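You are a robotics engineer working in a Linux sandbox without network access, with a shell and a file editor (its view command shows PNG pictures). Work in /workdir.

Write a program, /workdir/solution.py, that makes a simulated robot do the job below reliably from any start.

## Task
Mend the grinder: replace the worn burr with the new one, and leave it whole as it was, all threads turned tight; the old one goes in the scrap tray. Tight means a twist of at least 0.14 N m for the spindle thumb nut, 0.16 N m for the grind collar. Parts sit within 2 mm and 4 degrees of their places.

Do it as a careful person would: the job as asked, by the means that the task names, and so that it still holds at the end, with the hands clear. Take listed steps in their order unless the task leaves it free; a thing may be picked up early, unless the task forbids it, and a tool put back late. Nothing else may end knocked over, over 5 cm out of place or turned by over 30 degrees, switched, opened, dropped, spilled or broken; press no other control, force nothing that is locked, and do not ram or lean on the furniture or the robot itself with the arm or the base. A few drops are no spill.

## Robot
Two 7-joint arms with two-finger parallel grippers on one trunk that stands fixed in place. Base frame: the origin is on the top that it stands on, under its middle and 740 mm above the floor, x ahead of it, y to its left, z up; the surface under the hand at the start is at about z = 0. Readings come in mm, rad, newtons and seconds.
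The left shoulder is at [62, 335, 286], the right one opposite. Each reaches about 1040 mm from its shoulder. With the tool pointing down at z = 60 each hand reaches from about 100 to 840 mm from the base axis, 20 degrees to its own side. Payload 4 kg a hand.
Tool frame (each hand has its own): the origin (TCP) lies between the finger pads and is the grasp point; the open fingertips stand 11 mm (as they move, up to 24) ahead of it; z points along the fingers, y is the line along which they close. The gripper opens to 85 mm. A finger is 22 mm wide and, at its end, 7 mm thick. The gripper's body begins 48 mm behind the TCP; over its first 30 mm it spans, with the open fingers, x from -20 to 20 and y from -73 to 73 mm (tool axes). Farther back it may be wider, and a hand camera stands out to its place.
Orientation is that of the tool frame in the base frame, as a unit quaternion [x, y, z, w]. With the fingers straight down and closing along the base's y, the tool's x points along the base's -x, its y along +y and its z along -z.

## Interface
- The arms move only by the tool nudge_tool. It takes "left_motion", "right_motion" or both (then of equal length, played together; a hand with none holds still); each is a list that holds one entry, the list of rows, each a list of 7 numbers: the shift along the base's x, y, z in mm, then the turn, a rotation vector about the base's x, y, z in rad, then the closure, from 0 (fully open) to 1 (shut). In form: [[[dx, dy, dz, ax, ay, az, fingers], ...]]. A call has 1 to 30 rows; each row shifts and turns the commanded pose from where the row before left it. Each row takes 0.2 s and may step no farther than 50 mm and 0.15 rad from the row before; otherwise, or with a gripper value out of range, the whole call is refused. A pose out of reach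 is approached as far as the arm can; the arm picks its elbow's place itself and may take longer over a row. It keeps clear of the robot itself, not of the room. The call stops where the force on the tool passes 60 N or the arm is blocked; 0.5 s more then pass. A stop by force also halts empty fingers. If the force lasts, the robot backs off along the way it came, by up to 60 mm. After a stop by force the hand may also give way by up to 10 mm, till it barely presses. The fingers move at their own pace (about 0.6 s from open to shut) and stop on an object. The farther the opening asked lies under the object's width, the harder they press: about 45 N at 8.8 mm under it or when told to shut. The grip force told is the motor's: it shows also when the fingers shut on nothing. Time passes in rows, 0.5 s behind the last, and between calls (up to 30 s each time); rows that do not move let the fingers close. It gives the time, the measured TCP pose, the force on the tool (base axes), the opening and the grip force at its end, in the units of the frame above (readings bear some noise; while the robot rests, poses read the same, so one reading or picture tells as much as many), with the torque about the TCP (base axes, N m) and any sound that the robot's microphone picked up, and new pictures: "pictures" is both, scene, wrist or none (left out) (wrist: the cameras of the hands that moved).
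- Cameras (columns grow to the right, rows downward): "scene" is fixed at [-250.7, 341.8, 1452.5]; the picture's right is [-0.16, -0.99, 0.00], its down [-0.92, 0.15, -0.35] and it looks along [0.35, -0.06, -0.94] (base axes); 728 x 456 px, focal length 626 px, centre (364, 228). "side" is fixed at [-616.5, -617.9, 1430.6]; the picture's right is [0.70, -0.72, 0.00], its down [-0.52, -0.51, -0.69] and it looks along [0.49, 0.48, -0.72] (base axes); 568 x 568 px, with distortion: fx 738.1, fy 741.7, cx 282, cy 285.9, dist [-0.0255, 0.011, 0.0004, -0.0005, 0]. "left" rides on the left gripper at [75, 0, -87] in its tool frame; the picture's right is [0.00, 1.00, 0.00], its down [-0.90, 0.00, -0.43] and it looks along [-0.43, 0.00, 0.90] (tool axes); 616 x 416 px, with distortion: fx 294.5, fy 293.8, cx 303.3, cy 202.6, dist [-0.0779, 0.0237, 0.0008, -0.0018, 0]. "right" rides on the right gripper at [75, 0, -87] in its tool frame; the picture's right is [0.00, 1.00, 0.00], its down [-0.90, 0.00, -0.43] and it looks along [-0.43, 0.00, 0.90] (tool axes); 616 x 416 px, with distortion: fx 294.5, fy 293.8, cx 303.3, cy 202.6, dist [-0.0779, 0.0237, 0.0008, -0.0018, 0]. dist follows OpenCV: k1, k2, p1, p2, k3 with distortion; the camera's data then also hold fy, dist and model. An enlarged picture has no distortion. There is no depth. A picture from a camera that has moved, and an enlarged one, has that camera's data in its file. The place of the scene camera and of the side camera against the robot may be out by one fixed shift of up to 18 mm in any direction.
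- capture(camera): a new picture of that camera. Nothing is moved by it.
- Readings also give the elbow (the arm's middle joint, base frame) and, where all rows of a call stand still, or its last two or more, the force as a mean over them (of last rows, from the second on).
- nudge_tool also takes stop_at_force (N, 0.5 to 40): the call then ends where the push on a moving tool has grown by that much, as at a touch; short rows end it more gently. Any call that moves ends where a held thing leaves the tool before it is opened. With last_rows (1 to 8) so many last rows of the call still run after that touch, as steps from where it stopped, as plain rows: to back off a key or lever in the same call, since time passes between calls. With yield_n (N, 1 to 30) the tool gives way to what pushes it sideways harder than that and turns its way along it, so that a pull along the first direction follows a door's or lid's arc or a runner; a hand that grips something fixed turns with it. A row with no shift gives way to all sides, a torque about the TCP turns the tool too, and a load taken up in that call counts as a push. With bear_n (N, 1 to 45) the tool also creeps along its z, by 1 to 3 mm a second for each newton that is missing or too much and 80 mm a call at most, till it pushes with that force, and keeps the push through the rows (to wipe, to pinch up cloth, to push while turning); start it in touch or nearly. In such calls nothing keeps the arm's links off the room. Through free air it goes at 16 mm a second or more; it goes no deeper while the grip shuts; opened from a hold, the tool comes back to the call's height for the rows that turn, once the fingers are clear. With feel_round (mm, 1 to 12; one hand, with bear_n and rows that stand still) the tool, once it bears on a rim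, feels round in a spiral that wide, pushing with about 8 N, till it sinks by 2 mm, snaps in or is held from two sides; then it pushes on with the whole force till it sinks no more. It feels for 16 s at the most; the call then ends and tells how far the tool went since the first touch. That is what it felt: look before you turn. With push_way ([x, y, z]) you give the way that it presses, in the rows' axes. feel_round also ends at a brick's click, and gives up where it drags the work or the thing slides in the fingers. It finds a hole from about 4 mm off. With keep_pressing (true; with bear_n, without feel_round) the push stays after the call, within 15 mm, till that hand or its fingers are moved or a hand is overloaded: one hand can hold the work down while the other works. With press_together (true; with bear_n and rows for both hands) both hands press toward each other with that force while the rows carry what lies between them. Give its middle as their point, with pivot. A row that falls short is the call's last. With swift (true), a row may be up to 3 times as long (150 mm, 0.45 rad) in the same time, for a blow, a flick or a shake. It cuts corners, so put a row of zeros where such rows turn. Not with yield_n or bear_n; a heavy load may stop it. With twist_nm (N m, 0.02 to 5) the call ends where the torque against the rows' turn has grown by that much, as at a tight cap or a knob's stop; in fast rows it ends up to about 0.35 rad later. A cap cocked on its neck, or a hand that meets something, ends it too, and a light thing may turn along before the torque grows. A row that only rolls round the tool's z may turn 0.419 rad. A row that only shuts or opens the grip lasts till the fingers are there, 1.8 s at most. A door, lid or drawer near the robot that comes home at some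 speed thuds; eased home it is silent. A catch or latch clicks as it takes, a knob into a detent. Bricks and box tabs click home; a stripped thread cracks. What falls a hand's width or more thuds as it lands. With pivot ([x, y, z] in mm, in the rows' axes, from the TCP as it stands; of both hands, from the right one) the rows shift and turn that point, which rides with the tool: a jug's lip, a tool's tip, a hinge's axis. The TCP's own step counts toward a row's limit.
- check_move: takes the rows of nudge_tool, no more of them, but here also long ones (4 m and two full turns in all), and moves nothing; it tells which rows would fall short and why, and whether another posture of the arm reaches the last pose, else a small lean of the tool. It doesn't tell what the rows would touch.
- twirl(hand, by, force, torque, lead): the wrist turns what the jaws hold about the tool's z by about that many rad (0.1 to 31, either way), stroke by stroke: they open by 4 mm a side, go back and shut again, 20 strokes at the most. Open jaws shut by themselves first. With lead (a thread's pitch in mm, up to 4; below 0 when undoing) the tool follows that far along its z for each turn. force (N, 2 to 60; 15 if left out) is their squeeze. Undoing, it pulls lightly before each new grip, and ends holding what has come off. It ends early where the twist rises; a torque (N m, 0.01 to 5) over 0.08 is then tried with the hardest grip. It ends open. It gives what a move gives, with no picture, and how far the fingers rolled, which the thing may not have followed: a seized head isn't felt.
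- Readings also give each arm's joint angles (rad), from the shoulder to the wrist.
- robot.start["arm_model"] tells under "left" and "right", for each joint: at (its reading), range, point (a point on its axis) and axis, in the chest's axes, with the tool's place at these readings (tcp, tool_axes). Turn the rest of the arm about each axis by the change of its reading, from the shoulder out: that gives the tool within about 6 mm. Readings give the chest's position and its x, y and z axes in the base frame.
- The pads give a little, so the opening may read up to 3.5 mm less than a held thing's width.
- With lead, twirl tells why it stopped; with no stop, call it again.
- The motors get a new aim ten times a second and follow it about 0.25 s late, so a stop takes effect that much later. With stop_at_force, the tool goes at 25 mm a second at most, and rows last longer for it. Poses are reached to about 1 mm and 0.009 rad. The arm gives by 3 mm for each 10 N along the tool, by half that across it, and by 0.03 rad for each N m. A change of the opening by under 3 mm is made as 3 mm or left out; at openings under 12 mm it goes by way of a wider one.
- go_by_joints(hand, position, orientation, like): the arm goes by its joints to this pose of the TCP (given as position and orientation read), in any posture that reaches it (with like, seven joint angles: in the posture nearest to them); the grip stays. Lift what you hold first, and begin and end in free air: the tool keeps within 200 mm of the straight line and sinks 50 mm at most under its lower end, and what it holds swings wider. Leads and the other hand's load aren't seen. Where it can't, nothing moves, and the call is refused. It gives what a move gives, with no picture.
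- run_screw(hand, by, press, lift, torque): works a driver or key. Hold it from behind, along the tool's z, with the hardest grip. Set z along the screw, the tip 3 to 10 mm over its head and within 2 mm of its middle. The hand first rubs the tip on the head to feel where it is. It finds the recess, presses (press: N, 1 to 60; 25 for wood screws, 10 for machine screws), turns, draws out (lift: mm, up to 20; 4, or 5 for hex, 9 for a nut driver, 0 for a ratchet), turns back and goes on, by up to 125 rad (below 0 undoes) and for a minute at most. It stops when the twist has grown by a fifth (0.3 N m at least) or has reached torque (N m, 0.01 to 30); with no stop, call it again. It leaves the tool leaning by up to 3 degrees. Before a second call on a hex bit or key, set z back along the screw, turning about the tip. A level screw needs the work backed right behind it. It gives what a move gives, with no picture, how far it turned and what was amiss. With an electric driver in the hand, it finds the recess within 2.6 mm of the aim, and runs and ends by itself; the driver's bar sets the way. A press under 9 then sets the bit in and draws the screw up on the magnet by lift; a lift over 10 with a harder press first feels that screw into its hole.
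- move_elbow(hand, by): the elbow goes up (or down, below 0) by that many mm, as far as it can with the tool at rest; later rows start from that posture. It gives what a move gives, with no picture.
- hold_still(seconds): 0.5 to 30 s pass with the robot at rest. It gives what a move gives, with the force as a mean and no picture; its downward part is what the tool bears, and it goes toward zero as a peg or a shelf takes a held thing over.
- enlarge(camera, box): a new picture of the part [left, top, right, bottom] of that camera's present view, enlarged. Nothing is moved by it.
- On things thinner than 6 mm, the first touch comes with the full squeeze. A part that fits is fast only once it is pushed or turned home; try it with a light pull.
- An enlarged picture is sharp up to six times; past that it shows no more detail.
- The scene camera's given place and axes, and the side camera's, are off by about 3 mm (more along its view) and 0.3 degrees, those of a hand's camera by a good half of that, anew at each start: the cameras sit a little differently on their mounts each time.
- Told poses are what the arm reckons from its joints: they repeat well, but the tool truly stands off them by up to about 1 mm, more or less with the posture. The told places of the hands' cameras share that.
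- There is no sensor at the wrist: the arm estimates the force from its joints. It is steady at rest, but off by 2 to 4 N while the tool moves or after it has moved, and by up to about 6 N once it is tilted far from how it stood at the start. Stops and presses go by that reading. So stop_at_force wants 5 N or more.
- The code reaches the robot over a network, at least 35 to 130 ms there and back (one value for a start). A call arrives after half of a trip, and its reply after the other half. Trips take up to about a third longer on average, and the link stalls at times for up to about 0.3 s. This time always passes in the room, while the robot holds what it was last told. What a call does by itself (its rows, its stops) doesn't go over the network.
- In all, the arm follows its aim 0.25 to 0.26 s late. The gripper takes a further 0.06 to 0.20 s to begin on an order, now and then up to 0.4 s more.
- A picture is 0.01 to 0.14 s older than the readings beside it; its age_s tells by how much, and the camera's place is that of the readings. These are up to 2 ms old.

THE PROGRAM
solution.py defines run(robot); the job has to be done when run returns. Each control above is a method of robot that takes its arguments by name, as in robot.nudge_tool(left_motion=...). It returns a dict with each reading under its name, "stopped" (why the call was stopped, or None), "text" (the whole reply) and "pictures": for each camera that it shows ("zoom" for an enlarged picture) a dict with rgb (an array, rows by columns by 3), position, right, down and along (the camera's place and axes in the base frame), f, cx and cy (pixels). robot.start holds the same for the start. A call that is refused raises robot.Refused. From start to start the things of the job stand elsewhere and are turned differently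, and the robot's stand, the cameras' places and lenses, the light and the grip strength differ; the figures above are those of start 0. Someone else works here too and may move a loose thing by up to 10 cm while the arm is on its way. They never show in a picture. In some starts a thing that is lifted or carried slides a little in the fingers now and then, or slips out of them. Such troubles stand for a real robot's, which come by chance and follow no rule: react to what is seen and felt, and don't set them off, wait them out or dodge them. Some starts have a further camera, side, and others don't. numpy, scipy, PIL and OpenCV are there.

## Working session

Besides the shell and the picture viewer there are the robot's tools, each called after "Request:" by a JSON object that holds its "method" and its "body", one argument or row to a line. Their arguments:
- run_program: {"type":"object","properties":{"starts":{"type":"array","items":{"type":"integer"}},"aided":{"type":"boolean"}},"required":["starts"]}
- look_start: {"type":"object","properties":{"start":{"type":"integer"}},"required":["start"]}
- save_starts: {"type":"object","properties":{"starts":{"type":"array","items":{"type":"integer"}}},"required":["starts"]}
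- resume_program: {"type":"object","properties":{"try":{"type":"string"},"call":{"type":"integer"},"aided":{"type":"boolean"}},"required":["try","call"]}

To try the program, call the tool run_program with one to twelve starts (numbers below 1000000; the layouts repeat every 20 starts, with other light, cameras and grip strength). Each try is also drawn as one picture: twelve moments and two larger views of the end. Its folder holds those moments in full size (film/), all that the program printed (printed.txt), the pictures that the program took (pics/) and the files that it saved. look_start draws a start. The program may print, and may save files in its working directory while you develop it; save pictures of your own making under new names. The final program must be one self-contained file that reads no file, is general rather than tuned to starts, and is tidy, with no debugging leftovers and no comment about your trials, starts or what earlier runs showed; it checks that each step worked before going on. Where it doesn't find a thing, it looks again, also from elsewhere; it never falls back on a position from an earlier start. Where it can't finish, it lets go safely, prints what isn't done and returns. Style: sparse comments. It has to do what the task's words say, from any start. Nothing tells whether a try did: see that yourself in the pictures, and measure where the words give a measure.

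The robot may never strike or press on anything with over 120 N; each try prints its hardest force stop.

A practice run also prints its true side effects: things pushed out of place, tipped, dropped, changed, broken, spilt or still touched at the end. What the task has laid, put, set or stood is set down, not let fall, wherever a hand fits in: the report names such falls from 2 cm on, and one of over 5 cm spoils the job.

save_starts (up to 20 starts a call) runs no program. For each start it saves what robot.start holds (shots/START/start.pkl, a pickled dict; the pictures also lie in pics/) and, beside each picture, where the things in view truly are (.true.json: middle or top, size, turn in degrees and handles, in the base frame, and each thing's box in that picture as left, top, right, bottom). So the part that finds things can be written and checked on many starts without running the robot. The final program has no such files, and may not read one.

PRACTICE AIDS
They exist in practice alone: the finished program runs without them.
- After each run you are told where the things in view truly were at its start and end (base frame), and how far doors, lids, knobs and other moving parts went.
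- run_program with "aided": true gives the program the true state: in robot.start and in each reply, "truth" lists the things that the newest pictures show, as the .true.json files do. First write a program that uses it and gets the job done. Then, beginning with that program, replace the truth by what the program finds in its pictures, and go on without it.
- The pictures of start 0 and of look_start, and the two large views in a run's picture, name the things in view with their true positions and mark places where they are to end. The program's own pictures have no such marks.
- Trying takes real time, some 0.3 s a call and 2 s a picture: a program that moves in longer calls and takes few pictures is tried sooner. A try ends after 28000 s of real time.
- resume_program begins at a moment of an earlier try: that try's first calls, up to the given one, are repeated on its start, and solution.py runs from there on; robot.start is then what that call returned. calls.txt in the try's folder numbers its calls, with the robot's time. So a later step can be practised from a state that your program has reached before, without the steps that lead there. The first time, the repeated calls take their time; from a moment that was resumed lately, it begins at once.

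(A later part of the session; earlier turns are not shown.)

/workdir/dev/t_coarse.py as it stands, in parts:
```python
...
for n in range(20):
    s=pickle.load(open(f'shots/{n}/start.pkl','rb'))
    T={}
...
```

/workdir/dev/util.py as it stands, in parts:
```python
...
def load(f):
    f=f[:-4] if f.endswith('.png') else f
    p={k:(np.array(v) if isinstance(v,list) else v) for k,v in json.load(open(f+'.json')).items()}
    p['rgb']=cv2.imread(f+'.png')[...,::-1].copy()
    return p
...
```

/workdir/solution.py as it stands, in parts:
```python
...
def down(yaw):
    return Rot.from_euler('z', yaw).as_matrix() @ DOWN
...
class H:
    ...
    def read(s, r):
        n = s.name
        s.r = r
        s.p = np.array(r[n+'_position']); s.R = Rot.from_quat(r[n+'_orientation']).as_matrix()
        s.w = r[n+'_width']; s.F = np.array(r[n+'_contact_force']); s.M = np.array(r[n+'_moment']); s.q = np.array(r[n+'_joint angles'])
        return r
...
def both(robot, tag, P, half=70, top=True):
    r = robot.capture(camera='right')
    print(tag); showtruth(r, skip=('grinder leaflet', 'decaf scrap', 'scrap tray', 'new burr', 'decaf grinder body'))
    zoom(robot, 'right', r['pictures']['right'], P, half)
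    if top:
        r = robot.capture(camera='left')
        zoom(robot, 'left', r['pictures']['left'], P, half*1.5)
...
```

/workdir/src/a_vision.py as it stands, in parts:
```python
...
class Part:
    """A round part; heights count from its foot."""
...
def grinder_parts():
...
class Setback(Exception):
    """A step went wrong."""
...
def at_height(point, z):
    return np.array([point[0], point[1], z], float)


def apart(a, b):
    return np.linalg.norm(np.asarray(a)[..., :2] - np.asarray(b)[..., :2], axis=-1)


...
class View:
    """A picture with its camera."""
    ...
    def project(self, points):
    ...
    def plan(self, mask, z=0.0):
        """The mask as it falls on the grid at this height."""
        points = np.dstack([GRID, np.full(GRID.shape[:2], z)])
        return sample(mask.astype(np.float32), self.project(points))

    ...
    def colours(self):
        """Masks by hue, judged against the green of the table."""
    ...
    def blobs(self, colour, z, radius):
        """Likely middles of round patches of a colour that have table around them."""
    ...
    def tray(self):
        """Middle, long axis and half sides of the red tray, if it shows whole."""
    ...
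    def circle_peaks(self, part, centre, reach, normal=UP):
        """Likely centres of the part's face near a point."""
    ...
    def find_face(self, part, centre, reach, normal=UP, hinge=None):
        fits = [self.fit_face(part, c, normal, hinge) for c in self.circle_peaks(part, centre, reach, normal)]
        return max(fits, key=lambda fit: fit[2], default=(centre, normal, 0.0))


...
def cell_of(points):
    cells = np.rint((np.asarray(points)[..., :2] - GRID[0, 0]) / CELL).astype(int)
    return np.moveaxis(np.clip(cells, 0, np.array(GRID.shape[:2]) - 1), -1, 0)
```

View /workdir/v/m.png

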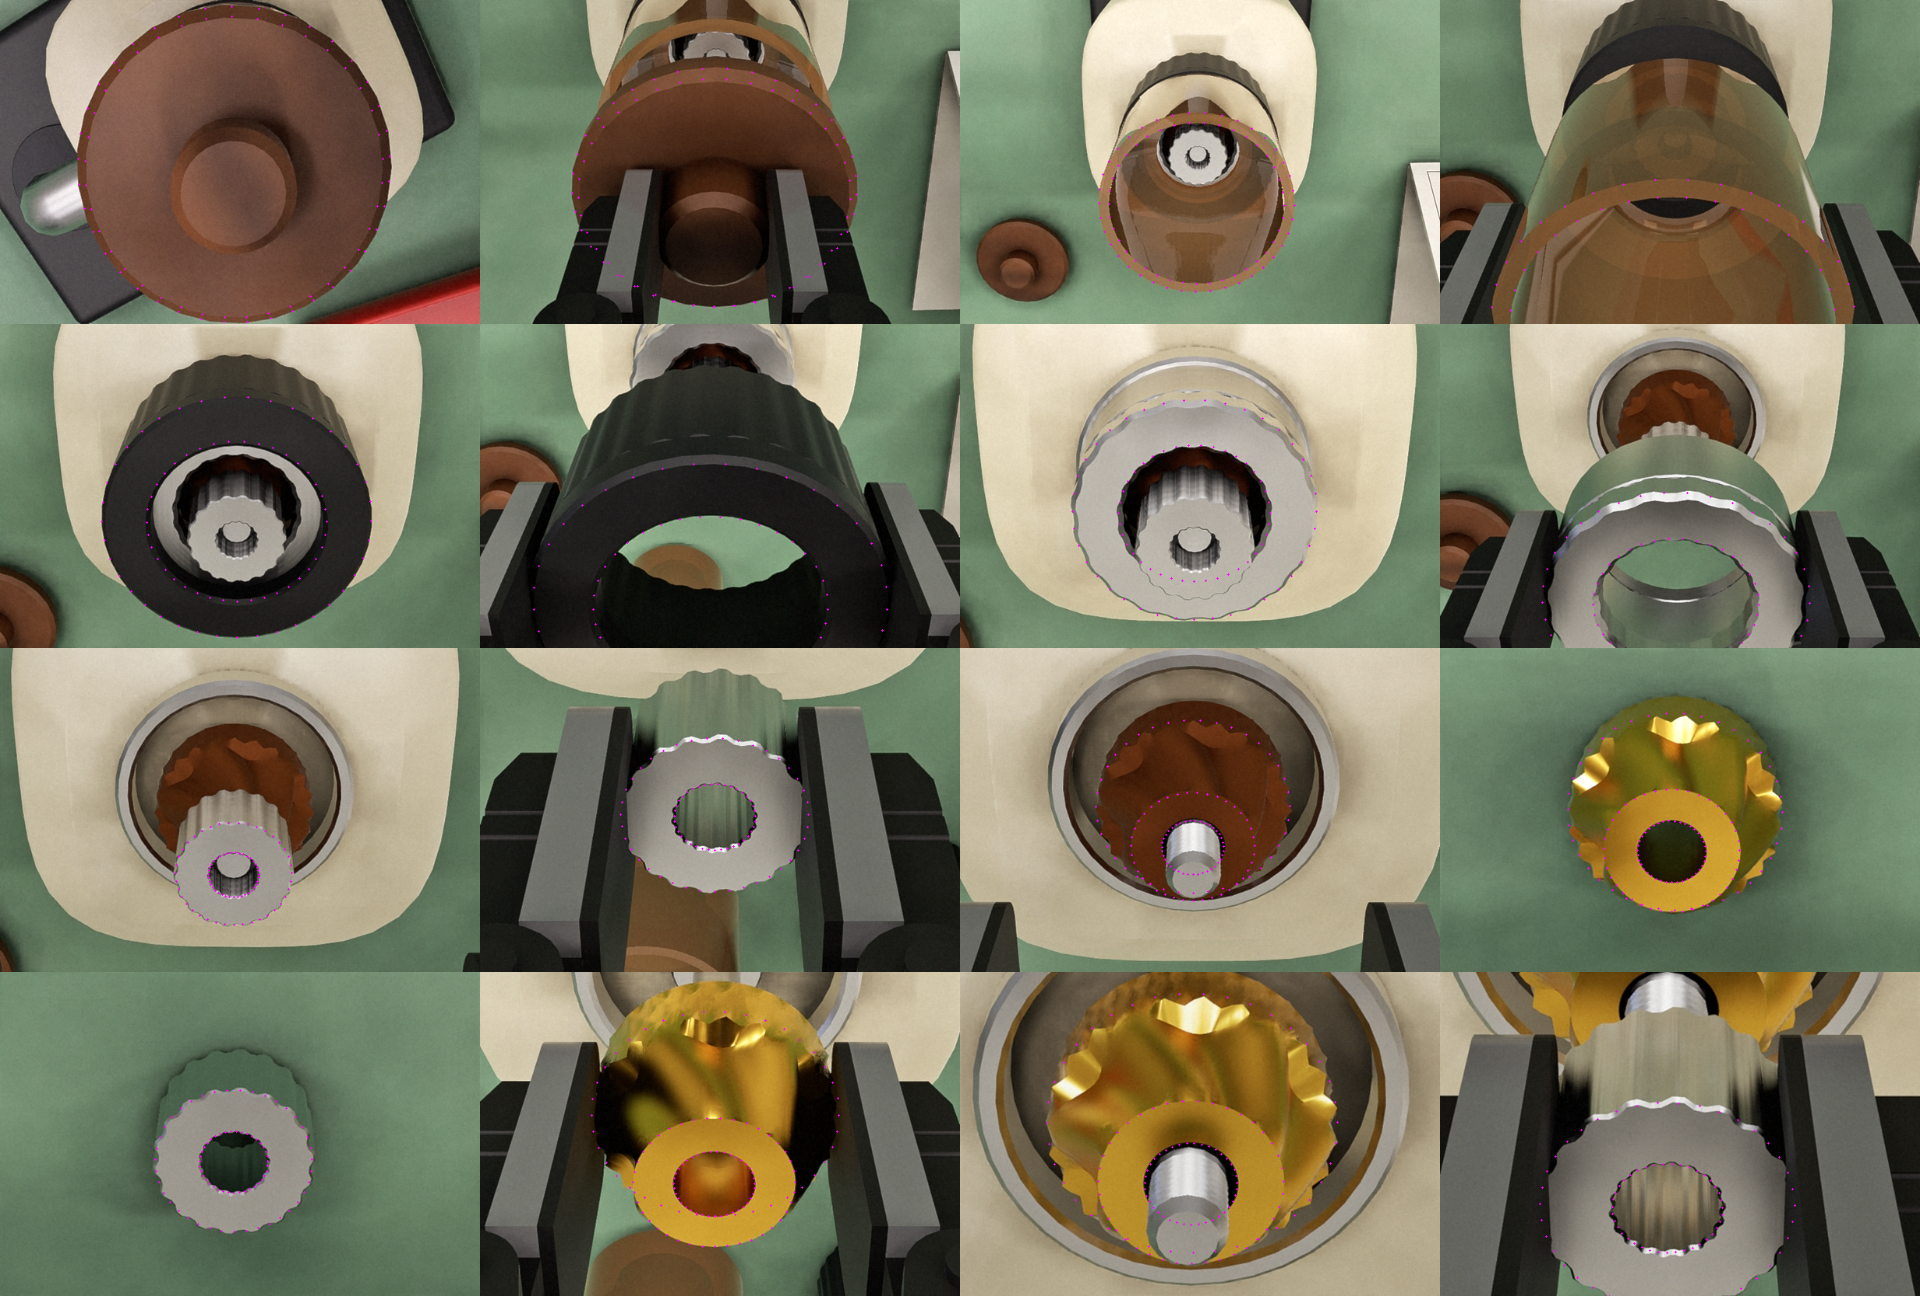

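```bash
cd /workdir; cat > src/b_hand.py <<'E'


OUTWARD = Rotation.from_matrix(np.diag([1.0, -1.0, -1.0]))


class Hand:
    """One arm. A stance is: bearing and reach from the shoulder, height, roll, lean about x and y.

    At roll 0 the hand's camera points away from the shoulder.
    """

    def __init__(self, robot, name):
        self.robot, self.name = robot, name
        self.shoulder = np.array(robot.start["arm_model"][name]["point"][1][:2])
        self.opening = 85.0
        self.held = None
        self.held_width = 0.0
        self.camera_error = np.zeros(3)
        self.read(robot.start)
        self.lens = View(robot.start["pictures"][name])
        self.lens.origin = self.to_tool(self.lens.origin)
        self.lens.axes = self.turn.inv().apply(self.lens.axes)

    def read(self, reply):
        self.at, self.force, self.moment, self.joints = (
            np.array(reply[f"{self.name}_{key}"]) for key in ("position", "contact_force", "moment", "joint angles"))
        self.turn = Rotation.from_quat(reply[self.name + "_orientation"])
        self.width = reply[self.name + "_width"]

    def to_tool(self, point):
        return self.turn.inv().apply(point - self.at)

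    def bearing(self, point):
        return np.arctan2(point[1] - self.shoulder[1], point[0] - self.shoulder[0])

    def stance(self, point, turn, near_roll=0.0):
        x, _, z = turn.as_matrix().T
        lean = np.cross(-UP, z)
        lean *= np.arccos(np.clip(-z[2], -1, 1)) / max(np.linalg.norm(lean), 1e-9)
        x = Rotation.from_rotvec(-lean).apply(x)
        roll = np.arctan2(x[1], x[0]) - self.bearing(point)
        roll = (roll - near_roll + np.pi) % (2 * np.pi) - np.pi + near_roll
        return np.array([self.bearing(point), apart(point, self.shoulder), point[2], roll, *lean[:2]])

    def now(self):
        return self.stance(self.at, self.turn, self.joints[6] * (1 if self.name == "right" else -1))

    def pose(self, stance):
        bearing, reach, z, roll, *lean = stance
        point = at_height(self.shoulder + reach * np.array([np.cos(bearing), np.sin(bearing)]), z)
        return point, Rotation.from_rotvec([*lean, 0]) * Rotation.from_rotvec((bearing + roll) * UP) * OUTWARD

    def over(self, point, roll, offset=(0, 0, 0)):
        """The upright stance that has the point at this offset in the tool's axes."""
        turn = Rotation.from_rotvec((self.bearing(point) + roll) * UP) * OUTWARD
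        return self.stance(point - turn.apply(offset), turn)

    def rows_through(self, stances):
        poses = [(self.at, self.turn)] + [self.pose(s) for s in stances]
        return [[*(q - p), *(s * r.inv()).as_rotvec()] for (p, r), (q, s) in zip(poses, poses[1:])]

    def motion(self, rows):
        return {self.name + "_motion": [[[*map(float, row), 1 - self.opening / 85] for row in rows]]}

    def play(self, rows, **stops):
        """Runs the rows; tells whether one of the stops ended them."""
        for first in range(0, len(rows), 30):
            reply = self.robot.nudge_tool(**self.motion(rows[first:first + 30]), **stops)
            self.read(reply)
            if self.held and self.width < self.held_width - 5:
                part, self.held = self.held, None
                part.foot = at_height(self.at, 0)
                raise Setback(f"the {part.name} slipped out of the fingers")
            if reply["stopped"]:
                if not stops:
                    raise Setback(f"the {self.name} arm was stopped: {reply['stopped']}")
                return True
        return False

    def go(self, stance):
        start = self.now()
        samples = np.abs(self.rows_through(np.linspace(start, stance, 9)[1:]))
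        length, angle = (8 * np.linalg.norm(part, axis=1).max() for part in (samples[:, :3], samples[:, 3:]))
        count = int(np.ceil(max(length / (30 if self.held else 45), angle / 0.14)))
        if length < 2 and angle < 0.02:
            shares = np.ones(1)
        else:
            shares = np.r_[0.35, np.ones(count - 1), 0.45, 0.2] if count < 3 else np.r_[0.3, 0.7, np.ones(count - 2), 0.7, 0.3]
        self.play(self.rows_through(start + np.outer(np.cumsum(shares) / shares.sum(), stance - start)))

    def settle(self, stance):
        for _ in range(3):
            self.go(stance)
            if np.linalg.norm(self.at - self.pose(stance)[0]) < 0.3:
                break

    def rise(self, z):
        stance = self.now()
        if z > stance[2] + 1:
            stance[2] = z
            self.go(stance)

    def feel_to(self, z, force, step=3.0):
        """Moves straight up or down to a height; tells whether it met something."""
        count = max(1, int(np.ceil(abs(z - self.at[2]) / step)))
        return self.play([[0, 0, (z - self.at[2]) / count, 0, 0, 0]] * count, stop_at_force=force)

    def roll_by(self, angle, shift=0.0, step=0.39, **stops):
        count = int(np.ceil(abs(angle) / step))
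        return self.play([[0, 0, shift / count, 0, 0, angle / count]] * count, **stops)

    def reaches(self, stances):
        return "every row is in reach" in self.robot.check_move(**self.motion(self.rows_through(stances)))["text"]

    def open(self, opening):
        self.held = None
        if opening != self.opening:
            self.opening = opening
            self.play([[0] * 6])

    def grip(self, part):
        self.open(max(part.width - 14, 0))
        if abs(self.width - part.width) > 4.5:
            raise Setback(f"the fingers missed the {part.name}")
        self.held, self.held_width = part, self.width

    def view(self):
        reply = self.robot.capture(camera=self.name)
        return View(reply["pictures"][self.name], -self.turn.apply(self.camera_error))

    def close_up(self, point, radius):
        point = self.to_tool(point)
        size = np.array(self.lens.rgb.shape[1::-1])
        half = size / 2 * np.clip(2 * radius * self.lens.f[1] / np.linalg.norm(point - self.lens.origin) / size[1], 1 / 6, 1)
        middle = np.clip(self.lens.project(point), half, size - half)
        reply = self.robot.enlarge(camera=self.name, box=[int(v) for v in (*(middle - half), *(middle + half))])
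        return View(reply["pictures"]["zoom"], -self.turn.apply(self.camera_error))

    def underside(self, opening, part=None):
        """Points, in the tool's axes, that outline the hand and its load toward the table."""
        half = opening / 2
        tip = np.sqrt(57**2 - (half - 5.3) ** 2) - 32.2
        boxes = [((-11, 11), (half, half + 9), tip), ((-14, 14), (half, half + 20), -12),
                 ((-20, 20), (0, min(half + 42, 73)), -42), ((40, 100), (0, 25), -68)]
        discs = [(42, -80), (60, -170)] + ([(part.radius, part.grip)] if part else [])
        points = [(x, side * y, z) for xs, ys, z in boxes for side in (-1, 1)
                  for x in np.linspace(*xs, 5) for y in np.linspace(*ys, 6)]
        points += [(r * share * np.cos(a), r * share * np.sin(a), z) for r, z in discs
                   for share in (0.5, 1) for a in np.linspace(0, 2 * np.pi, 24)]
        return np.array(points)
E
cat > src/c_job.py <<'E'


NECK = Part("neck", 121, 37, 24.5, 6.5, ((24.5, 0), (21.5, 0)), 0, 0, 0, 0)
LOOK = np.array([45.0, 0.0, 72.0])  # where a face lies in the tool's axes to be measured
ROLLS = np.array([0, -0.4, 0.4, -0.8, 0.8, -1.2, 1.2, -1.55, 1.55, -1.9, 1.9])
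STROKE = 1.55
TALL = 280.0
TRAY_FLOOR = 4.0


class Job:
    def __init__(self, robot):
        self.robot = robot
        self.hands = [Hand(robot, "right"), Hand(robot, "left")]
        self.hand = self.hands[0]
        self.parts = grinder_parts()
        *self.covers, self.worn, self.new = self.parts
        self.seen_bare = np.zeros(GRID.shape[:2], bool)
        self.axis = None
        self.tray = None

    # The table

    def note(self, view):
        bare = view.plan(view.colours["table"]) > 0.7
        self.seen_bare |= ndimage.binary_opening(bare, iterations=2)
        return view

    def overviews(self):
        cameras = [name for name in ("scene", "side") if name in self.robot.start["pictures"]]
        return [self.note(View(self.robot.capture(camera=name)["pictures"][name])) for name in cameras]

    def edge_distance(self):
        patches, count = ndimage.label(self.seen_bare)
        sizes = ndimage.sum_labels(self.seen_bare, patches, range(count + 1))
        cells = np.argwhere(sizes[patches] > 0.1 * sizes.max())[:, ::-1]
        table = cv2.fillConvexPoly(np.zeros(patches.shape, np.uint8), cv2.convexHull(cells), 1)
        return ndimage.distance_transform_edt(table) * CELL

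    def in_tray(self, points, margin):
        middle, long = self.tray
        return (np.abs((points - middle) @ np.array([long, [-long[1], long[0]]]).T) < TRAY_SIDES / 2 + margin).all(-1)

    def heights(self, without=None):
        """How high things may stand in each cell; what was never seen as bare table counts as tall."""
        covered = ~self.seen_bare
        heights = np.zeros(covered.shape)
        known = [(apart(GRID, [0, 0]) < 55, 100), ((np.abs(GRID) < [88, 34]).all(-1), 100)]
        if self.axis is not None:
            distance = apart(GRID, self.axis)
            known += [(distance < 150, 14), (distance < 95, 125)]
            heights[distance < 34] = max(p.seat + p.height for p in self.parts + [NECK] if p.fitted)
        if self.tray:
            known.append((self.in_tray(GRID, 15), 26))
            heights[self.in_tray(GRID, 0)] = 26
        for area, height in known:
            heights[area & covered] = np.maximum(heights[area & covered], height)
        rest = ~self.seen_bare & ~np.any([area for area, _ in known], axis=0)
        heights[ndimage.binary_opening(rest, np.ones((11, 11)))] = TALL
        for part in self.parts:
            if part.foot is not None and not part.fitted and part not in (without, self.hand.held):
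                area = apart(GRID, part.foot) < part.radius + 2
                heights[area] = np.maximum(heights[area], part.foot[2] + part.height)
        heights[(np.abs(GRID) < [76, 27]).all(-1)] = 97
        heights[apart(GRID, [-30, 0]) < 30] = 900
        return np.where(self.edge_distance() > 0, heights, TALL)

    def clearance(self, heights, stance, outline, hand=None):
        point, turn = (hand or self.hand).pose(stance)
        points = point + turn.apply(outline)
        return (points[:, 2] - heights[tuple(cell_of(points))]).min()

    # Moving about

    def route(self, goal, hand=None):
        """Up, across at a safe height, and down."""
        hand = hand or self.hand
        heights = ndimage.maximum_filter(self.heights(), 7)
        outline = hand.underside(max(hand.width, hand.opening), hand.held)
        across = np.linspace(hand.now(), goal, 25)
        across[:, 2] = across[:, 2].max()
        across[:, 2] += max(0, 12 - min(self.clearance(heights, s, outline, hand) for s in across))
        return across[0], across[-1], goal

    def travel(self, goal, hand=None):
        hand = hand or self.hand
        for stance in self.route(goal, hand):
            if np.abs((stance - hand.now()) * [400, 1, 1, 100, 100, 100]).max() > 2:
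                hand.go(stance)

    def choose_roll(self, part, foot, rolls=ROLLS):
        """A roll at which the hand can look at the part there and get its fingers round it."""
        hand = self.hand
        heights = ndimage.maximum_filter(self.heights(without=part), 3)
        outline = hand.underside(part.opening)
        for roll in rolls:
            look = hand.over(foot + part.face * UP, roll, LOOK)
            grip = hand.over(foot + part.grip * UP, roll)
            if min(self.clearance(heights, s, outline) for s in (look, grip)) > 0.5:
                top, end, _ = self.route(look)
                if hand.reaches([*np.linspace(top, end, 8), look, grip]):
                    return roll
        return None

    def hover(self, point, z=240.0):
        """A picture from well above a point."""
        hand = self.hand
        goal = hand.over(at_height(point, z), 0)
        goal[1] = np.clip(goal[1], 290, 600)
        goal[2] = self.route(goal)[1][2] if hand.at[2] < z else max(z, goal[2])
        heights = ndimage.maximum_filter(self.heights(), 7)
        goal[2] = z + max(0, 12 - self.clearance(heights, hand.over(at_height(hand.pose(goal)[0], z), 0), hand.underside(85, hand.held)))
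        self.travel(goal)
        return self.note(hand.view())

    def measure(self, part, foot, roll, reach=12):
        """The part's foot, if it is where it should be, and the height that its size in the picture tells."""
        face = foot + part.face * UP
        self.travel(self.hand.over(face, roll, LOOK))
        view = self.hand.close_up(face, part.radius + reach + 2)
        centre, _, support = view.find_face(part, face, reach)
        if support < 0.55 or abs(centre[2] - face[2]) > 9:
            return None
        return view.hit((centre - view.origin)[None], face)[0] - part.face * UP, centre[2] - part.face

    # Getting ready

    def likely(self, views, colour, z, radius):
        found = [blob for view in views for blob in view.blobs(colour, z, radius)]
        places = []
        while found:
            weights = [sum(s * s for q, s in found if apart(p, q) < 35) for p, _ in found]
            best = found[int(np.argmax(weights))][0]
            points, scores = zip(*[(q, s) for q, s in found if apart(best, q) < 35])
            places.append(np.average(points, 0, np.power(scores, 4)))
            found = [(q, s) for q, s in found if apart(best, q) >= 35]
        return places

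    def stand_aside(self, hand):
        room = self.edge_distance()
        other = next(h for h in self.hands if h is not hand)
        busy = [other.shoulder, self.axis, (other.shoulder + self.axis) / 2]
        stances = [np.array([b, 320, 500, np.clip(hand.now()[3], -1.5, 1.5), 0, 0]) for b in np.arange(-1.5, 1.6, 0.1)]

        def merit(stance):
            point = hand.pose(stance)[0]
            return min(apart(busy, point).min(), 480) + 3 * min(room[tuple(cell_of(point))], 150) - 20 * abs(stance[0])

        self.travel(max(stances, key=merit), hand)

    def get_ready(self):
        views = [self.note(View(picture)) for picture in self.robot.start["pictures"].values()]
        lid = self.covers[0]
        self.tray = next(filter(None, (view.tray() for view in views)), None)
        burrs = self.likely(views, "gold", 14, self.new.radius)
        if burrs:
            self.new.foot = at_height(burrs[0], 0)
        for place in self.likely(views, "timber", lid.seat + lid.face, lid.radius)[:3]:
            self.axis = place
            self.hands.sort(key=lambda hand: not 330 < apart(hand.shoulder, place) < 650)
            self.hand = self.hands[0]
            self.stand_aside(self.hands[1])
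            found = self.measure(lid, at_height(place, lid.seat), 0, reach=25)
            if found:
                self.calibrate(lid, found[0])
                self.overviews()
                return
        raise Setback("the grinder is not to be seen")

    def calibrate(self, part, foot):
        """Finds the camera's error on its mount from views of one part at three rolls."""
        hand = self.hand
        system, seen = [], []
        for roll in (-STROKE, STROKE, 0):
            found = self.measure(part, foot, roll)
            if not found:
                raise Setback(f"the {part.name} is not to be seen")
            self.note(hand.view())
            system.append(np.c_[np.eye(2), hand.turn.as_matrix()[:2, :2]])
            seen.append(found[0][:2])
        solution = np.linalg.lstsq(np.vstack(system), np.hstack(seen), rcond=None)[0]
        self.axis = solution[:2]
        hand.camera_error[:2] += solution[2:]

    # Picking up and setting down

    def grasp(self, part, roll):
        hand = self.hand
        hand.open(part.opening)
        above = hand.over(part.foot + (part.height + 32) * UP, roll)
        hand.go(hand.over(at_height(part.foot, hand.at[2]), roll))
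        hand.settle(above)
        if hand.feel_to(part.foot[2] + part.grip, 9, step=5):
            raise Setback(f"the fingers met something at the {part.name}")
        hand.settle(hand.over(part.foot + part.grip * UP, roll))
        hand.grip(part)

    def take_off(self, part):
        hand = self.hand
        hand.open(part.opening)
        found = self.measure(part, at_height(self.axis, part.seat), 0)
        if not found:
            raise Setback(f"the {part.name} is not to be seen on the grinder")
        part.foot, part.home = found
        self.grasp(part, 0)
        if part.pitch:
            self.unscrew(part)
        part.fitted = False
        if hand.feel_to(hand.at[2] + 8, 40, step=4):
            raise Setback(f"the {part.name} sticks")
        hand.rise(part.seat + part.entry + part.grip + 12)

    def pick_up(self, part):
        hand = self.hand
        hand.open(part.opening)
        for place in self.guesses(part):
            roll = self.choose_roll(part, place, np.r_[part.heading, ROLLS])
            found = roll is not None and self.measure(part, place, roll, reach=22)
            if found and apart(found[0], place) > 4:
                found = self.measure(part, found[0], roll)
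            if found:
                part.foot = found[0]
                self.grasp(part, roll)
                return
        raise Setback(f"the {part.name} is not to be found")

    def guesses(self, part):
        if part.foot is not None and part is not self.new:
            yield part.foot
        for vantage in (part.foot, self.axis):
            if vantage is not None:
                view = self.hover(vantage)
                places = view.circle_peaks(part, at_height(vantage, part.face), 160)
                if part is self.new:
                    places = self.likely([view], "gold", 14, part.radius)
                for place in places:
                    yield at_height(place, 0)

    def set_down(self, part, foot, roll):
        hand = self.hand
        self.travel(hand.over(foot + (part.grip + 16) * UP, roll))
        if not hand.feel_to(foot[2] + part.grip - 12, 6):
            raise Setback(f"the {part.name} met nothing to stand on")
        part.foot, part.heading = at_height(hand.at, foot[2]), roll
        hand.open(part.opening)
        hand.rise(foot[2] + part.height + 40)

    def park(self, part):
        hand = self.hand
        room = ndimage.distance_transform_edt(self.seen_bare & (self.heights() == 0)) * CELL
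        reach = apart(GRID, hand.shoulder)
        cost = apart(GRID, self.axis) + 6 * np.maximum(82 - room, 0) + 3 * np.maximum(120 - self.edge_distance(), 0)
        cost[(room < part.radius + 20) | (reach < 320) | (reach > 620)] = np.inf
        for _ in range(12):
            if np.isinf(cost.min()):
                break
            spot = at_height(GRID.reshape(-1, 2)[cost.argmin()], 0)
            cost[apart(GRID, spot) < 40] = np.inf
            roll = self.choose_roll(part, spot, ROLLS[:7])
            if roll is not None and self.is_bare(spot, part, roll):
                return self.set_down(part, spot, roll)
        raise Setback(f"there is no room for the {part.name}")

    def is_bare(self, spot, part, roll):
        self.travel(self.hand.over(spot + 90 * UP, roll, LOOK))
        view = self.note(self.hand.view())
        return view.plan(view.colours["table"])[apart(GRID, spot) < part.radius + 10].mean() > 0.97

    def find_tray(self):
        for vantage in ([self.tray[0]] if self.tray else []) + [self.axis]:
            found = self.hover(vantage).tray() or next(filter(None, (v.tray() for v in self.overviews())), None)
            if found:
                self.tray = found
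                if apart(found[0], vantage) < 30:
                    return
        raise Setback("the scrap tray is not to be seen")

    def scrap(self, part):
        self.find_tray()
        spot = at_height(self.tray[0], TRAY_FLOOR)
        tray, self.tray = self.tray, self.tray
        self.set_down(part, spot, 0)
        self.find_tray()
        if not self.in_tray(part.foot[:2], -part.radius):
            raise Setback(f"the {part.name} is not in the tray")

    # Threads

    def regrip(self, part, z, roll):
        hand = self.hand
        hand.open(part.width + 10)
        hand.roll_by(roll - hand.now()[3])
        hand.settle(hand.over(at_height(part.foot, z), roll))
        hand.grip(part)

    def unscrew(self, part):
        hand = self.hand
        z = hand.at[2]
        for _ in range(24):
            start = hand.now()[3]
            hand.roll_by(STROKE - start, (STROKE - start) * part.pitch / (2 * np.pi) + 1, twist_nm=0.7)
            z += (hand.now()[3] - start) * part.pitch / (2 * np.pi)
            before = hand.at[2]
            hand.play([[0, 0, 1.5, 0, 0, 0]] * 2)
            if hand.at[2] > before + 2:
                return
            hand.play([[0, 0, -4, 0, 0, 0]])
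            self.regrip(part, z, -STROKE)
        raise Setback(f"the {part.name} does not come off")

    def screw_on(self, part):
        hand = self.hand
        z = hand.at[2]
        for _ in range(24):
            start = hand.now()[3]
            angle = -STROKE - start
            stopped = hand.roll_by(angle, angle * part.pitch / (2 * np.pi) - 0.5,
                                   step=0.39 if part.radius < 15 else 0.2, twist_nm=0.3)
            z = max(z + (hand.now()[3] - start) * part.pitch / (2 * np.pi), part.seat + part.grip)
            if stopped and self.tighten(part, z):
                return
            self.regrip(part, z, STROKE)
        raise Setback(f"the {part.name} does not turn tight")

    def twists(self, count, step=0.04):
        readings = []
        for _ in range(count):
            self.hand.roll_by(-step)
            readings.append(self.hand.moment[2])
        return readings

    def tighten(self, part, z):
        hand = self.hand
        hand.open(part.width + 10)
        hand.roll_by(0.6 - hand.now()[3])
        idle = np.mean(self.twists(8))
        hand.settle(hand.over(at_height(part.foot, z), hand.now()[3]))
        hand.grip(part)
        readings = []
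        for _ in range(8):
            readings += self.twists(3)
            if len(readings) >= 6 and np.mean(readings[-6:]) - idle > part.tight + 0.1:
                return True
        return False

    # Putting together

    def in_hand(self, part):
        """Where the part's face shows between the fingers, in the tool's axes."""
        hand = self.hand
        face = hand.at + (part.face - part.grip) * UP
        view = hand.close_up(face, part.radius + 8)
        centre, _, support = view.find_face(part, face, 8)
        return hand.to_tool(view.hit((centre - view.origin)[None], face)[0]) if support > 0.3 else np.full(3, np.nan)

    def put_on(self, part, below):
        hand = self.hand
        as_gripped = self.in_hand(part)
        found = self.measure(below, at_height(self.axis, below.seat), 0)
        if not found:
            raise Setback(f"the {below.name} is not to be seen on the grinder")
        if below is not self.new:
            self.axis = found[0][:2]
        if not apart(self.in_hand(part), as_gripped) < 0.8:
            self.park(part)
            raise Setback(f"the {part.name} slid in the fingers")
        seat = at_height(self.axis, part.seat + part.grip)
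        hand.go(hand.over(at_height(seat, hand.at[2]), 0))
        hand.settle(hand.over(seat + (part.entry + 12) * UP, 0))
        hand.feel_to(seat[2] - 3, 6)
        gap = hand.at[2] - seat[2]
        if gap > 1.5 + 7 * part.pitch:
            hand.rise(seat[2] + part.entry + 12)
            self.park(part)
            raise Setback(f"the {part.name} does not go on")
        part.foot, part.fitted = at_height(self.axis, part.seat), True
        if part.pitch:
            self.screw_on(part)
        hand.open(part.opening)
        hand.rise(part.seat + part.height + 40)
        found = self.measure(part, part.foot, 0)
        if not found:
            raise Setback(f"the {part.name} is not to be seen on the grinder")

    # The whole job

    def remove(self, part):
        if part.fitted:
            self.take_off(part)
        elif not self.hand.held:
            self.pick_up(part)
        (self.scrap if part is self.worn else self.park)(part)

    def fit(self, part, below):
        if not self.hand.held:
            self.pick_up(part)
        self.put_on(part, below)

    def steps(self):
        steps = [("find the grinder", self.get_ready, ())]
        steps += [(f"take off the {part.name}", self.remove, (part,)) for part in self.covers + [self.worn]]
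        order = [NECK, self.new] + self.covers[::-1]
        return steps + [(f"fit the {part.name}", self.fit, (part, below)) for below, part in zip(order, order[1:])]

    def attempt(self, step, arguments):
        for _ in range(3):
            try:
                step(*arguments)
                return True
            except Setback as setback:
                print(f"Setback: {setback}")
                if not self.hand.held:
                    self.hand.open(min(self.hand.width + 14, 85))
                self.hand.rise(self.hand.at[2] + 50)
        return False

    def mend(self, first=0):
        steps = self.steps()[first:]
        while steps and self.attempt(*steps[0][1:]):
            steps.pop(0)
        self.hand.rise(350)
        print("Not done: " + ", ".join(step[0] for step in steps) if steps else "The grinder is mended.")


def run(robot):
    Job(robot).mend()
E
cat > dev/shim.py <<'E'


# ---- dev shim ----
import pickle, base64, zlib, time, traceback
np.set_printoptions(suppress=True, precision=2, linewidth=250)
NAMES = {'timber hopper lid': 'lid', 'amber bean hopper': 'hopper', 'grind collar': 'collar', 'outer burr ring': 'ring', 'spindle thumb nut': 'nut', 'worn burr': 'worn burr', 'new burr': 'new burr', 'scrap tray': 'tray', 'decaf grinder body': 'body', 'grinder leaflet': 'leaflet'}
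class Spy:
    def __init__(s, robot, n=0):
        s._r, s.start, s.n, s.t, s.last, s.known = robot, robot.start, n, 0, robot.start, {}
        s.truth(robot.start)
    def truth(s, r):
        for t in r.get('truth', []) or []:
            n = NAMES.get(t['name'])
            if not n: continue
            v = (t['centre'], t['tilt'], t['yaw'])
            o = s.known.get(n)
            if o is None or np.abs(np.subtract(o[0], v[0])).max() > 0.5 or abs(o[1] - v[1]) > 1:
                print('        TRUTH', n, *v); s.known[n] = v
    def __getattr__(s, name):
        def call(**k):
            s.n += 1
            r = getattr(s._r, name)(**k)
            s.t = r.get('t', s.t)
            h = next((x for x in ('left', 'right') if x + '_motion' in k), k.get('hand'))
            extra = [l for l in r['text'].split('\n') if not l.startswith(('left', 'right', 'chest', 't:', 'stops so', 'truth'))]
            if name == 'check_move':
                print(f'    #{s.n} check', r['text'][:200].replace('\n', ' | '))
            elif h:
                rows = np.array(k[h + '_motion'][0]) if h + '_motion' in k else np.zeros((1, 7))
                print(f'    #{s.n} t{s.t:.1f} {h[0]} n{len(rows)} d{rows[:, :3].sum(0).round(1)} a{rows[:, 5].sum():.2f} o{85 - 85 * rows[-1, 6]:.0f}', {a: b for a, b in k.items() if 'motion' not in a} or '', '->', r[h + '_position'], 'w', r[h + '_width'], 'g', r[h + '_gripper_force'], 'F', r[h + '_contact_force'], 'Mz', r[h + '_moment'][2], 'q7', r[h + '_joint angles'][6], [e[:150] for e in extra] or '')
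            else:
                print(f'    #{s.n} t{s.t:.1f} {name}', k)
            s.truth(r)
            return r
        return call
def _show(v):
    if isinstance(v, Part): return v.name
    if isinstance(v, View): return 'view'
    if isinstance(v, (tuple, list)): return '(' + ' '.join(map(_show, v)) + ')'
    if isinstance(v, float): return f'{v:.2f}'
    return str(v)
def _trace(cls, name, before=False):
    f = getattr(cls, name, None)
    if f is None: return
    def g(self, *a, **k):
        if before: print('  >', name, _show(a)[:100])
        r = f(self, *a, **k)
        if not before or r is not None: print('  <', name, _show(a)[:100], '=', _show(r)[:300])
        return r
    setattr(cls, name, g)
for _n in TRACE_AFTER: _trace(Job, _n)
for _n in TRACE_BEFORE: _trace(Job, _n, True)
_trace(View, 'find_face'); _trace(View, 'tray')
def _state(job):
    return dict(parts=[dict(p.__dict__) for p in job.parts], job={k: v for k, v in job.__dict__.items() if k not in ('robot', 'hands', 'hand', 'parts', 'covers', 'worn', 'new')},
                hands=[{k: v for k, v in h.__dict__.items() if k not in ('robot', 'held', 'lens')} | {'lens': {k: (v if k != 'rgb' else v[..., :0]) for k, v in h.lens.__dict__.items()}} for h in job.hands], main=job.hand.name, n=job.robot.n)
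def run(robot):
    spy = Spy(robot)
    first = 0
    if RESUME:
        st = pickle.loads(zlib.decompress(base64.b64decode(RESUME)))
        first, spy.n = st['step'], st['n']
        job = Job.__new__(Job); job.robot = spy; job.__dict__.update(st['job'])
        job.parts = grinder_parts(); *job.covers, job.worn, job.new = job.parts
        for p, d in zip(job.parts, st['parts']):
            for k in STATE_FIELDS:
                if k in d: setattr(p, k, d[k])
        job.hands = []
        for d in st['hands']:
            h = Hand.__new__(Hand); h.__dict__.update(d); h.robot = spy; h.held = None
            h.lens = View.__new__(View); h.lens.__dict__.update(d['lens']); job.hands.append(h)
        job.hand = next(h for h in job.hands if h.name == st['main'])
        spy.start = dict(robot.start, pictures={'scene': None})
    else:
        job = Job(spy)
    attempt = job.attempt; count = [first]
    def wrapped(*a):
        print('STEP', count[0], job.steps()[count[0]][0], 'call', spy.n, 't', spy.t, 'cpu', round(time.process_time(), 1))
        open(f'state{count[0]:02d}.txt', 'w').write(base64.b64encode(zlib.compress(pickle.dumps(dict(_state(job), step=count[0])))).decode())
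        if count[0] >= STOP: raise SystemError('stop')
        count[0] += 1
        r = attempt(*a)
        if count[0] == 1: print('  camera', job.hand.camera_error, 'axis', job.axis)
        return r
    job.attempt = wrapped
    try:
        job.mend(first)
    except SystemError: pass
    except Exception: print(traceback.format_exc())
    print('END call', spy.n, 't', spy.t, 'cpu', round(time.process_time(), 1))
E
cat > dev/build.py <<'E'
import sys,glob
# build.py final | dev [stop] | resume RUN_DIR_PREFIX step [stop]
src=''.join(open(f).read() for f in sorted(glob.glob('/workdir/src/*.py')))
mode=sys.argv[1]
if mode!='final':
    res=''; stop=99
    if mode=='resume':
        d=glob.glob('/workdir/runs/'+sys.argv[2]+'*')[0]
        res=open(glob.glob(d+'/**/state%02d.txt'%int(sys.argv[3]),recursive=True)[0]).read()
        import pickle,zlib,base64
        print(d,'call',pickle.loads(zlib.decompress(base64.b64decode(res)))['n'])
        if len(sys.argv)>4: stop=int(sys.argv[4])
    elif len(sys.argv)>2: stop=int(sys.argv[2])
    src+=f'\nRESUME={res!r}\nSTOP={stop}\n'+open('/workdir/dev/cfg.py').read()+open('/workdir/dev/shim.py').read()
compile(src,'solution.py','exec')
open('/workdir/solution.py','w').write(src)
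E
cat > dev/cfg.py <<'E'
TRACE_AFTER = ['measure', 'choose_roll', 'in_hand', 'twists', 'is_bare', 'tighten']
TRACE_BEFORE = ['grasp', 'unscrew', 'screw_on', 'set_down', 'hover', 'put_on', 'park', 'pick_up', 'scrap']
STATE_FIELDS = ['foot', 'fitted', 'home', 'heading']
E
python3 dev/build.py dev
cat > dev/t_map.py <<'E'
import sys,pickle,json,glob,time,numpy as np,cv2
np.set_printoptions(suppress=True,precision=2,linewidth=200)
exec(''.join(open(f).read() for f in sorted(glob.glob('src/*.py'))))
class Fake:
    def __init__(s,st): s.start=st; s.st=dict(st)
    def nudge_tool(s,**k):
        for h in ('left','right'):
            if h+'_motion' in k:
                p=np.array(s.st[h+'_position']); R=Rotation.from_quat(s.st[h+'_orientation'])
                for r in k[h+'_motion'][0]:
                    assert np.linalg.norm(r[:3])<=50 and np.linalg.norm(r[3:6])<=0.15,r
                    p=p+r[:3]; R=Rotation.from_rotvec(r[3:6])*R
                s.st[h+'_position']=p; s.st[h+'_orientation']=R.as_quat()
                q=list(s.st[h+'_joint angles']); q[6]*=0.5; s.st[h+'_joint angles']=q
        return s.st
    def check_move(s,**k): return {'text':'every row is in reach'}
ims=[]
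for n in range(20):
    s=pickle.load(open(f'shots/{n}/start.pkl','rb'))
    j=Job(Fake(s)); j.measure=lambda p,f,r,reach=0:(f,0); j.calibrate=lambda *a:None; j.overviews=lambda:None
    t0=time.time(); j.get_ready()
    j.is_bare=lambda *a:True
    def sd(p,f,r): p.foot=f; p.heading=r; p.fitted=False
    j.set_down=sd
    for p in j.covers:
        try: j.park(p)
        except Setback as e: print(n,e)
    print(n,j.hand.name,j.hands[1].at,[p.heading for p in j.covers],'burr roll',j.choose_roll(j.new,j.new.foot),round(time.time()-t0,1))
    h=j.heights(); im=cv2.applyColorMap(np.clip(np.sqrt(h)*14,0,255).astype(np.uint8),cv2.COLORMAP_TURBO)
    for hh in j.hands:
        cv2.circle(im,tuple(cell_of(hh.shoulder)[::-1].tolist()),8,(255,255,255),1)
    cv2.circle(im,tuple(cell_of(j.hands[1].at)[::-1].tolist()),15,(255,0,255),2)
    im=im[::-1,::-1].copy(); cv2.putText(im,str(n),(5,20),0,.7,(0,255,255),2); ims.append(im)
cv2.imwrite('v/m.png',np.vstack([np.hstack(ims[i:i+4]) for i in range(0,20,4)]))
E
python3 dev/t_map.py
```

```text
0 right [148.   643.14 500.  ] [np.float64(0.0), np.float64(0.8), np.float64(0.0), np.float64(0.0), np.float64(-1.2)] burr roll None 1.9
1 right [ 87.94 650.2  500.  ] [np.float64(0.0), np.float64(0.0), np.float64(0.0), np.float64(0.0), np.float64(0.8)] burr roll 0.4 2.2
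2 right [235.1  604.17 500.  ] [np.float64(0.0), np.float64(0.0), np.float64(0.0), np.float64(0.0), np.float64(0.0)] burr roll None 2.2
3 right [ 79.04 653.2  500.  ] [np.float64(-0.4), np.float64(0.0), np.float64(-0.8), np.float64(1.2), np.float64(0.0)] burr roll 0.4 2.3
4 right [327.31 514.99 500.  ] [np.float64(0.0), np.float64(0.0), np.float64(0.0), np.float64(0.0), np.float64(0.0)] burr roll -1.55 2.0
5 right [149.4  642.14 500.  ] [np.float64(-0.4), np.float64(0.0), np.float64(0.0), np.float64(0.0), np.float64(0.0)] burr roll 0.0 1.9
6 right [181.05 630.05 500.  ] [np.float64(0.0), np.float64(-0.8), np.float64(0.0), np.float64(0.0), np.float64(-0.4)] burr roll 0.0 1.9
7 right [306.75 541.15 500.  ] [np.float64(0.0), np.float64(-0.4), np.float64(-0.4), np.float64(0.0), np.float64(0.0)] burr roll None 1.8
8 right [307.95 540.45 500.  ] [np.float64(-0.8), np.float64(0.0), np.float64(-0.8), np.float64(0.0), np.float64(0.0)] burr roll None 1.8
9 right [150.7  636.54 500.  ] [np.float64(-0.4), np.float64(-0.8), np.float64(0.0), np.float64(0.0), np.float64(0.0)] burr roll 0.4 1.9
10 right [ 87.34 651.8  500.  ] [np.float64(-0.4), np.float64(0.0), np.float64(0.0), np.float64(0.0), np.float64(0.0)] burr roll 0.4 1.9
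11 right [357.74 209.79 500.  ] [np.float64(0.4), np.float64(0.0), np.float64(0.0), np.float64(0.8), np.float64(0.0)] burr roll 0.0 1.9
12 right [373.22 398.97 500.  ] [np.float64(0.0), np.float64(0.0), np.float64(-0.8), np.float64(0.0), np.float64(0.0)] burr roll 0.0 2.2
13 right [181.25 629.15 500.  ] [np.float64(-0.8), np.float64(0.0), np.float64(0.4), np.float64(0.0), np.float64(0.0)] burr roll 0.0 2.2
14 right [208.35 619.49 500.  ] [np.float64(-0.4), np.float64(0.0), np.float64(0.0), np.float64(0.0), np.float64(0.0)] burr roll 0.0 2.1
15 right [236.2  603.47 500.  ] [np.float64(-0.4), np.float64(0.0), np.float64(0.0), np.float64(0.0), np.float64(0.0)] burr roll -0.8 2.0
16 right [283.95 564.85 500.  ] [np.float64(0.0), np.float64(0.0), np.float64(0.4), np.float64(0.0), np.float64(0.0)] burr roll 0.0 2.0
17 right [263.12 584.06 500.  ] [np.float64(-0.4), np.float64(0.0), np.float64(0.0), np.float64(0.0), np.float64(0.0)] burr roll 0.0 2.0
18 right [285.55 564.25 500.  ] [np.float64(-0.8), np.float64(0.0), np.float64(0.0), np.float64(0.0), np.float64(-0.4)] burr roll 0.0 2.1
19 right [235.1  604.17 500.  ] [np.float64(0.0), np.float64(-0.8), np.float64(-0.8), np.float64(0.0), np.float64(0.0)] burr roll -0.4 2.1
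```

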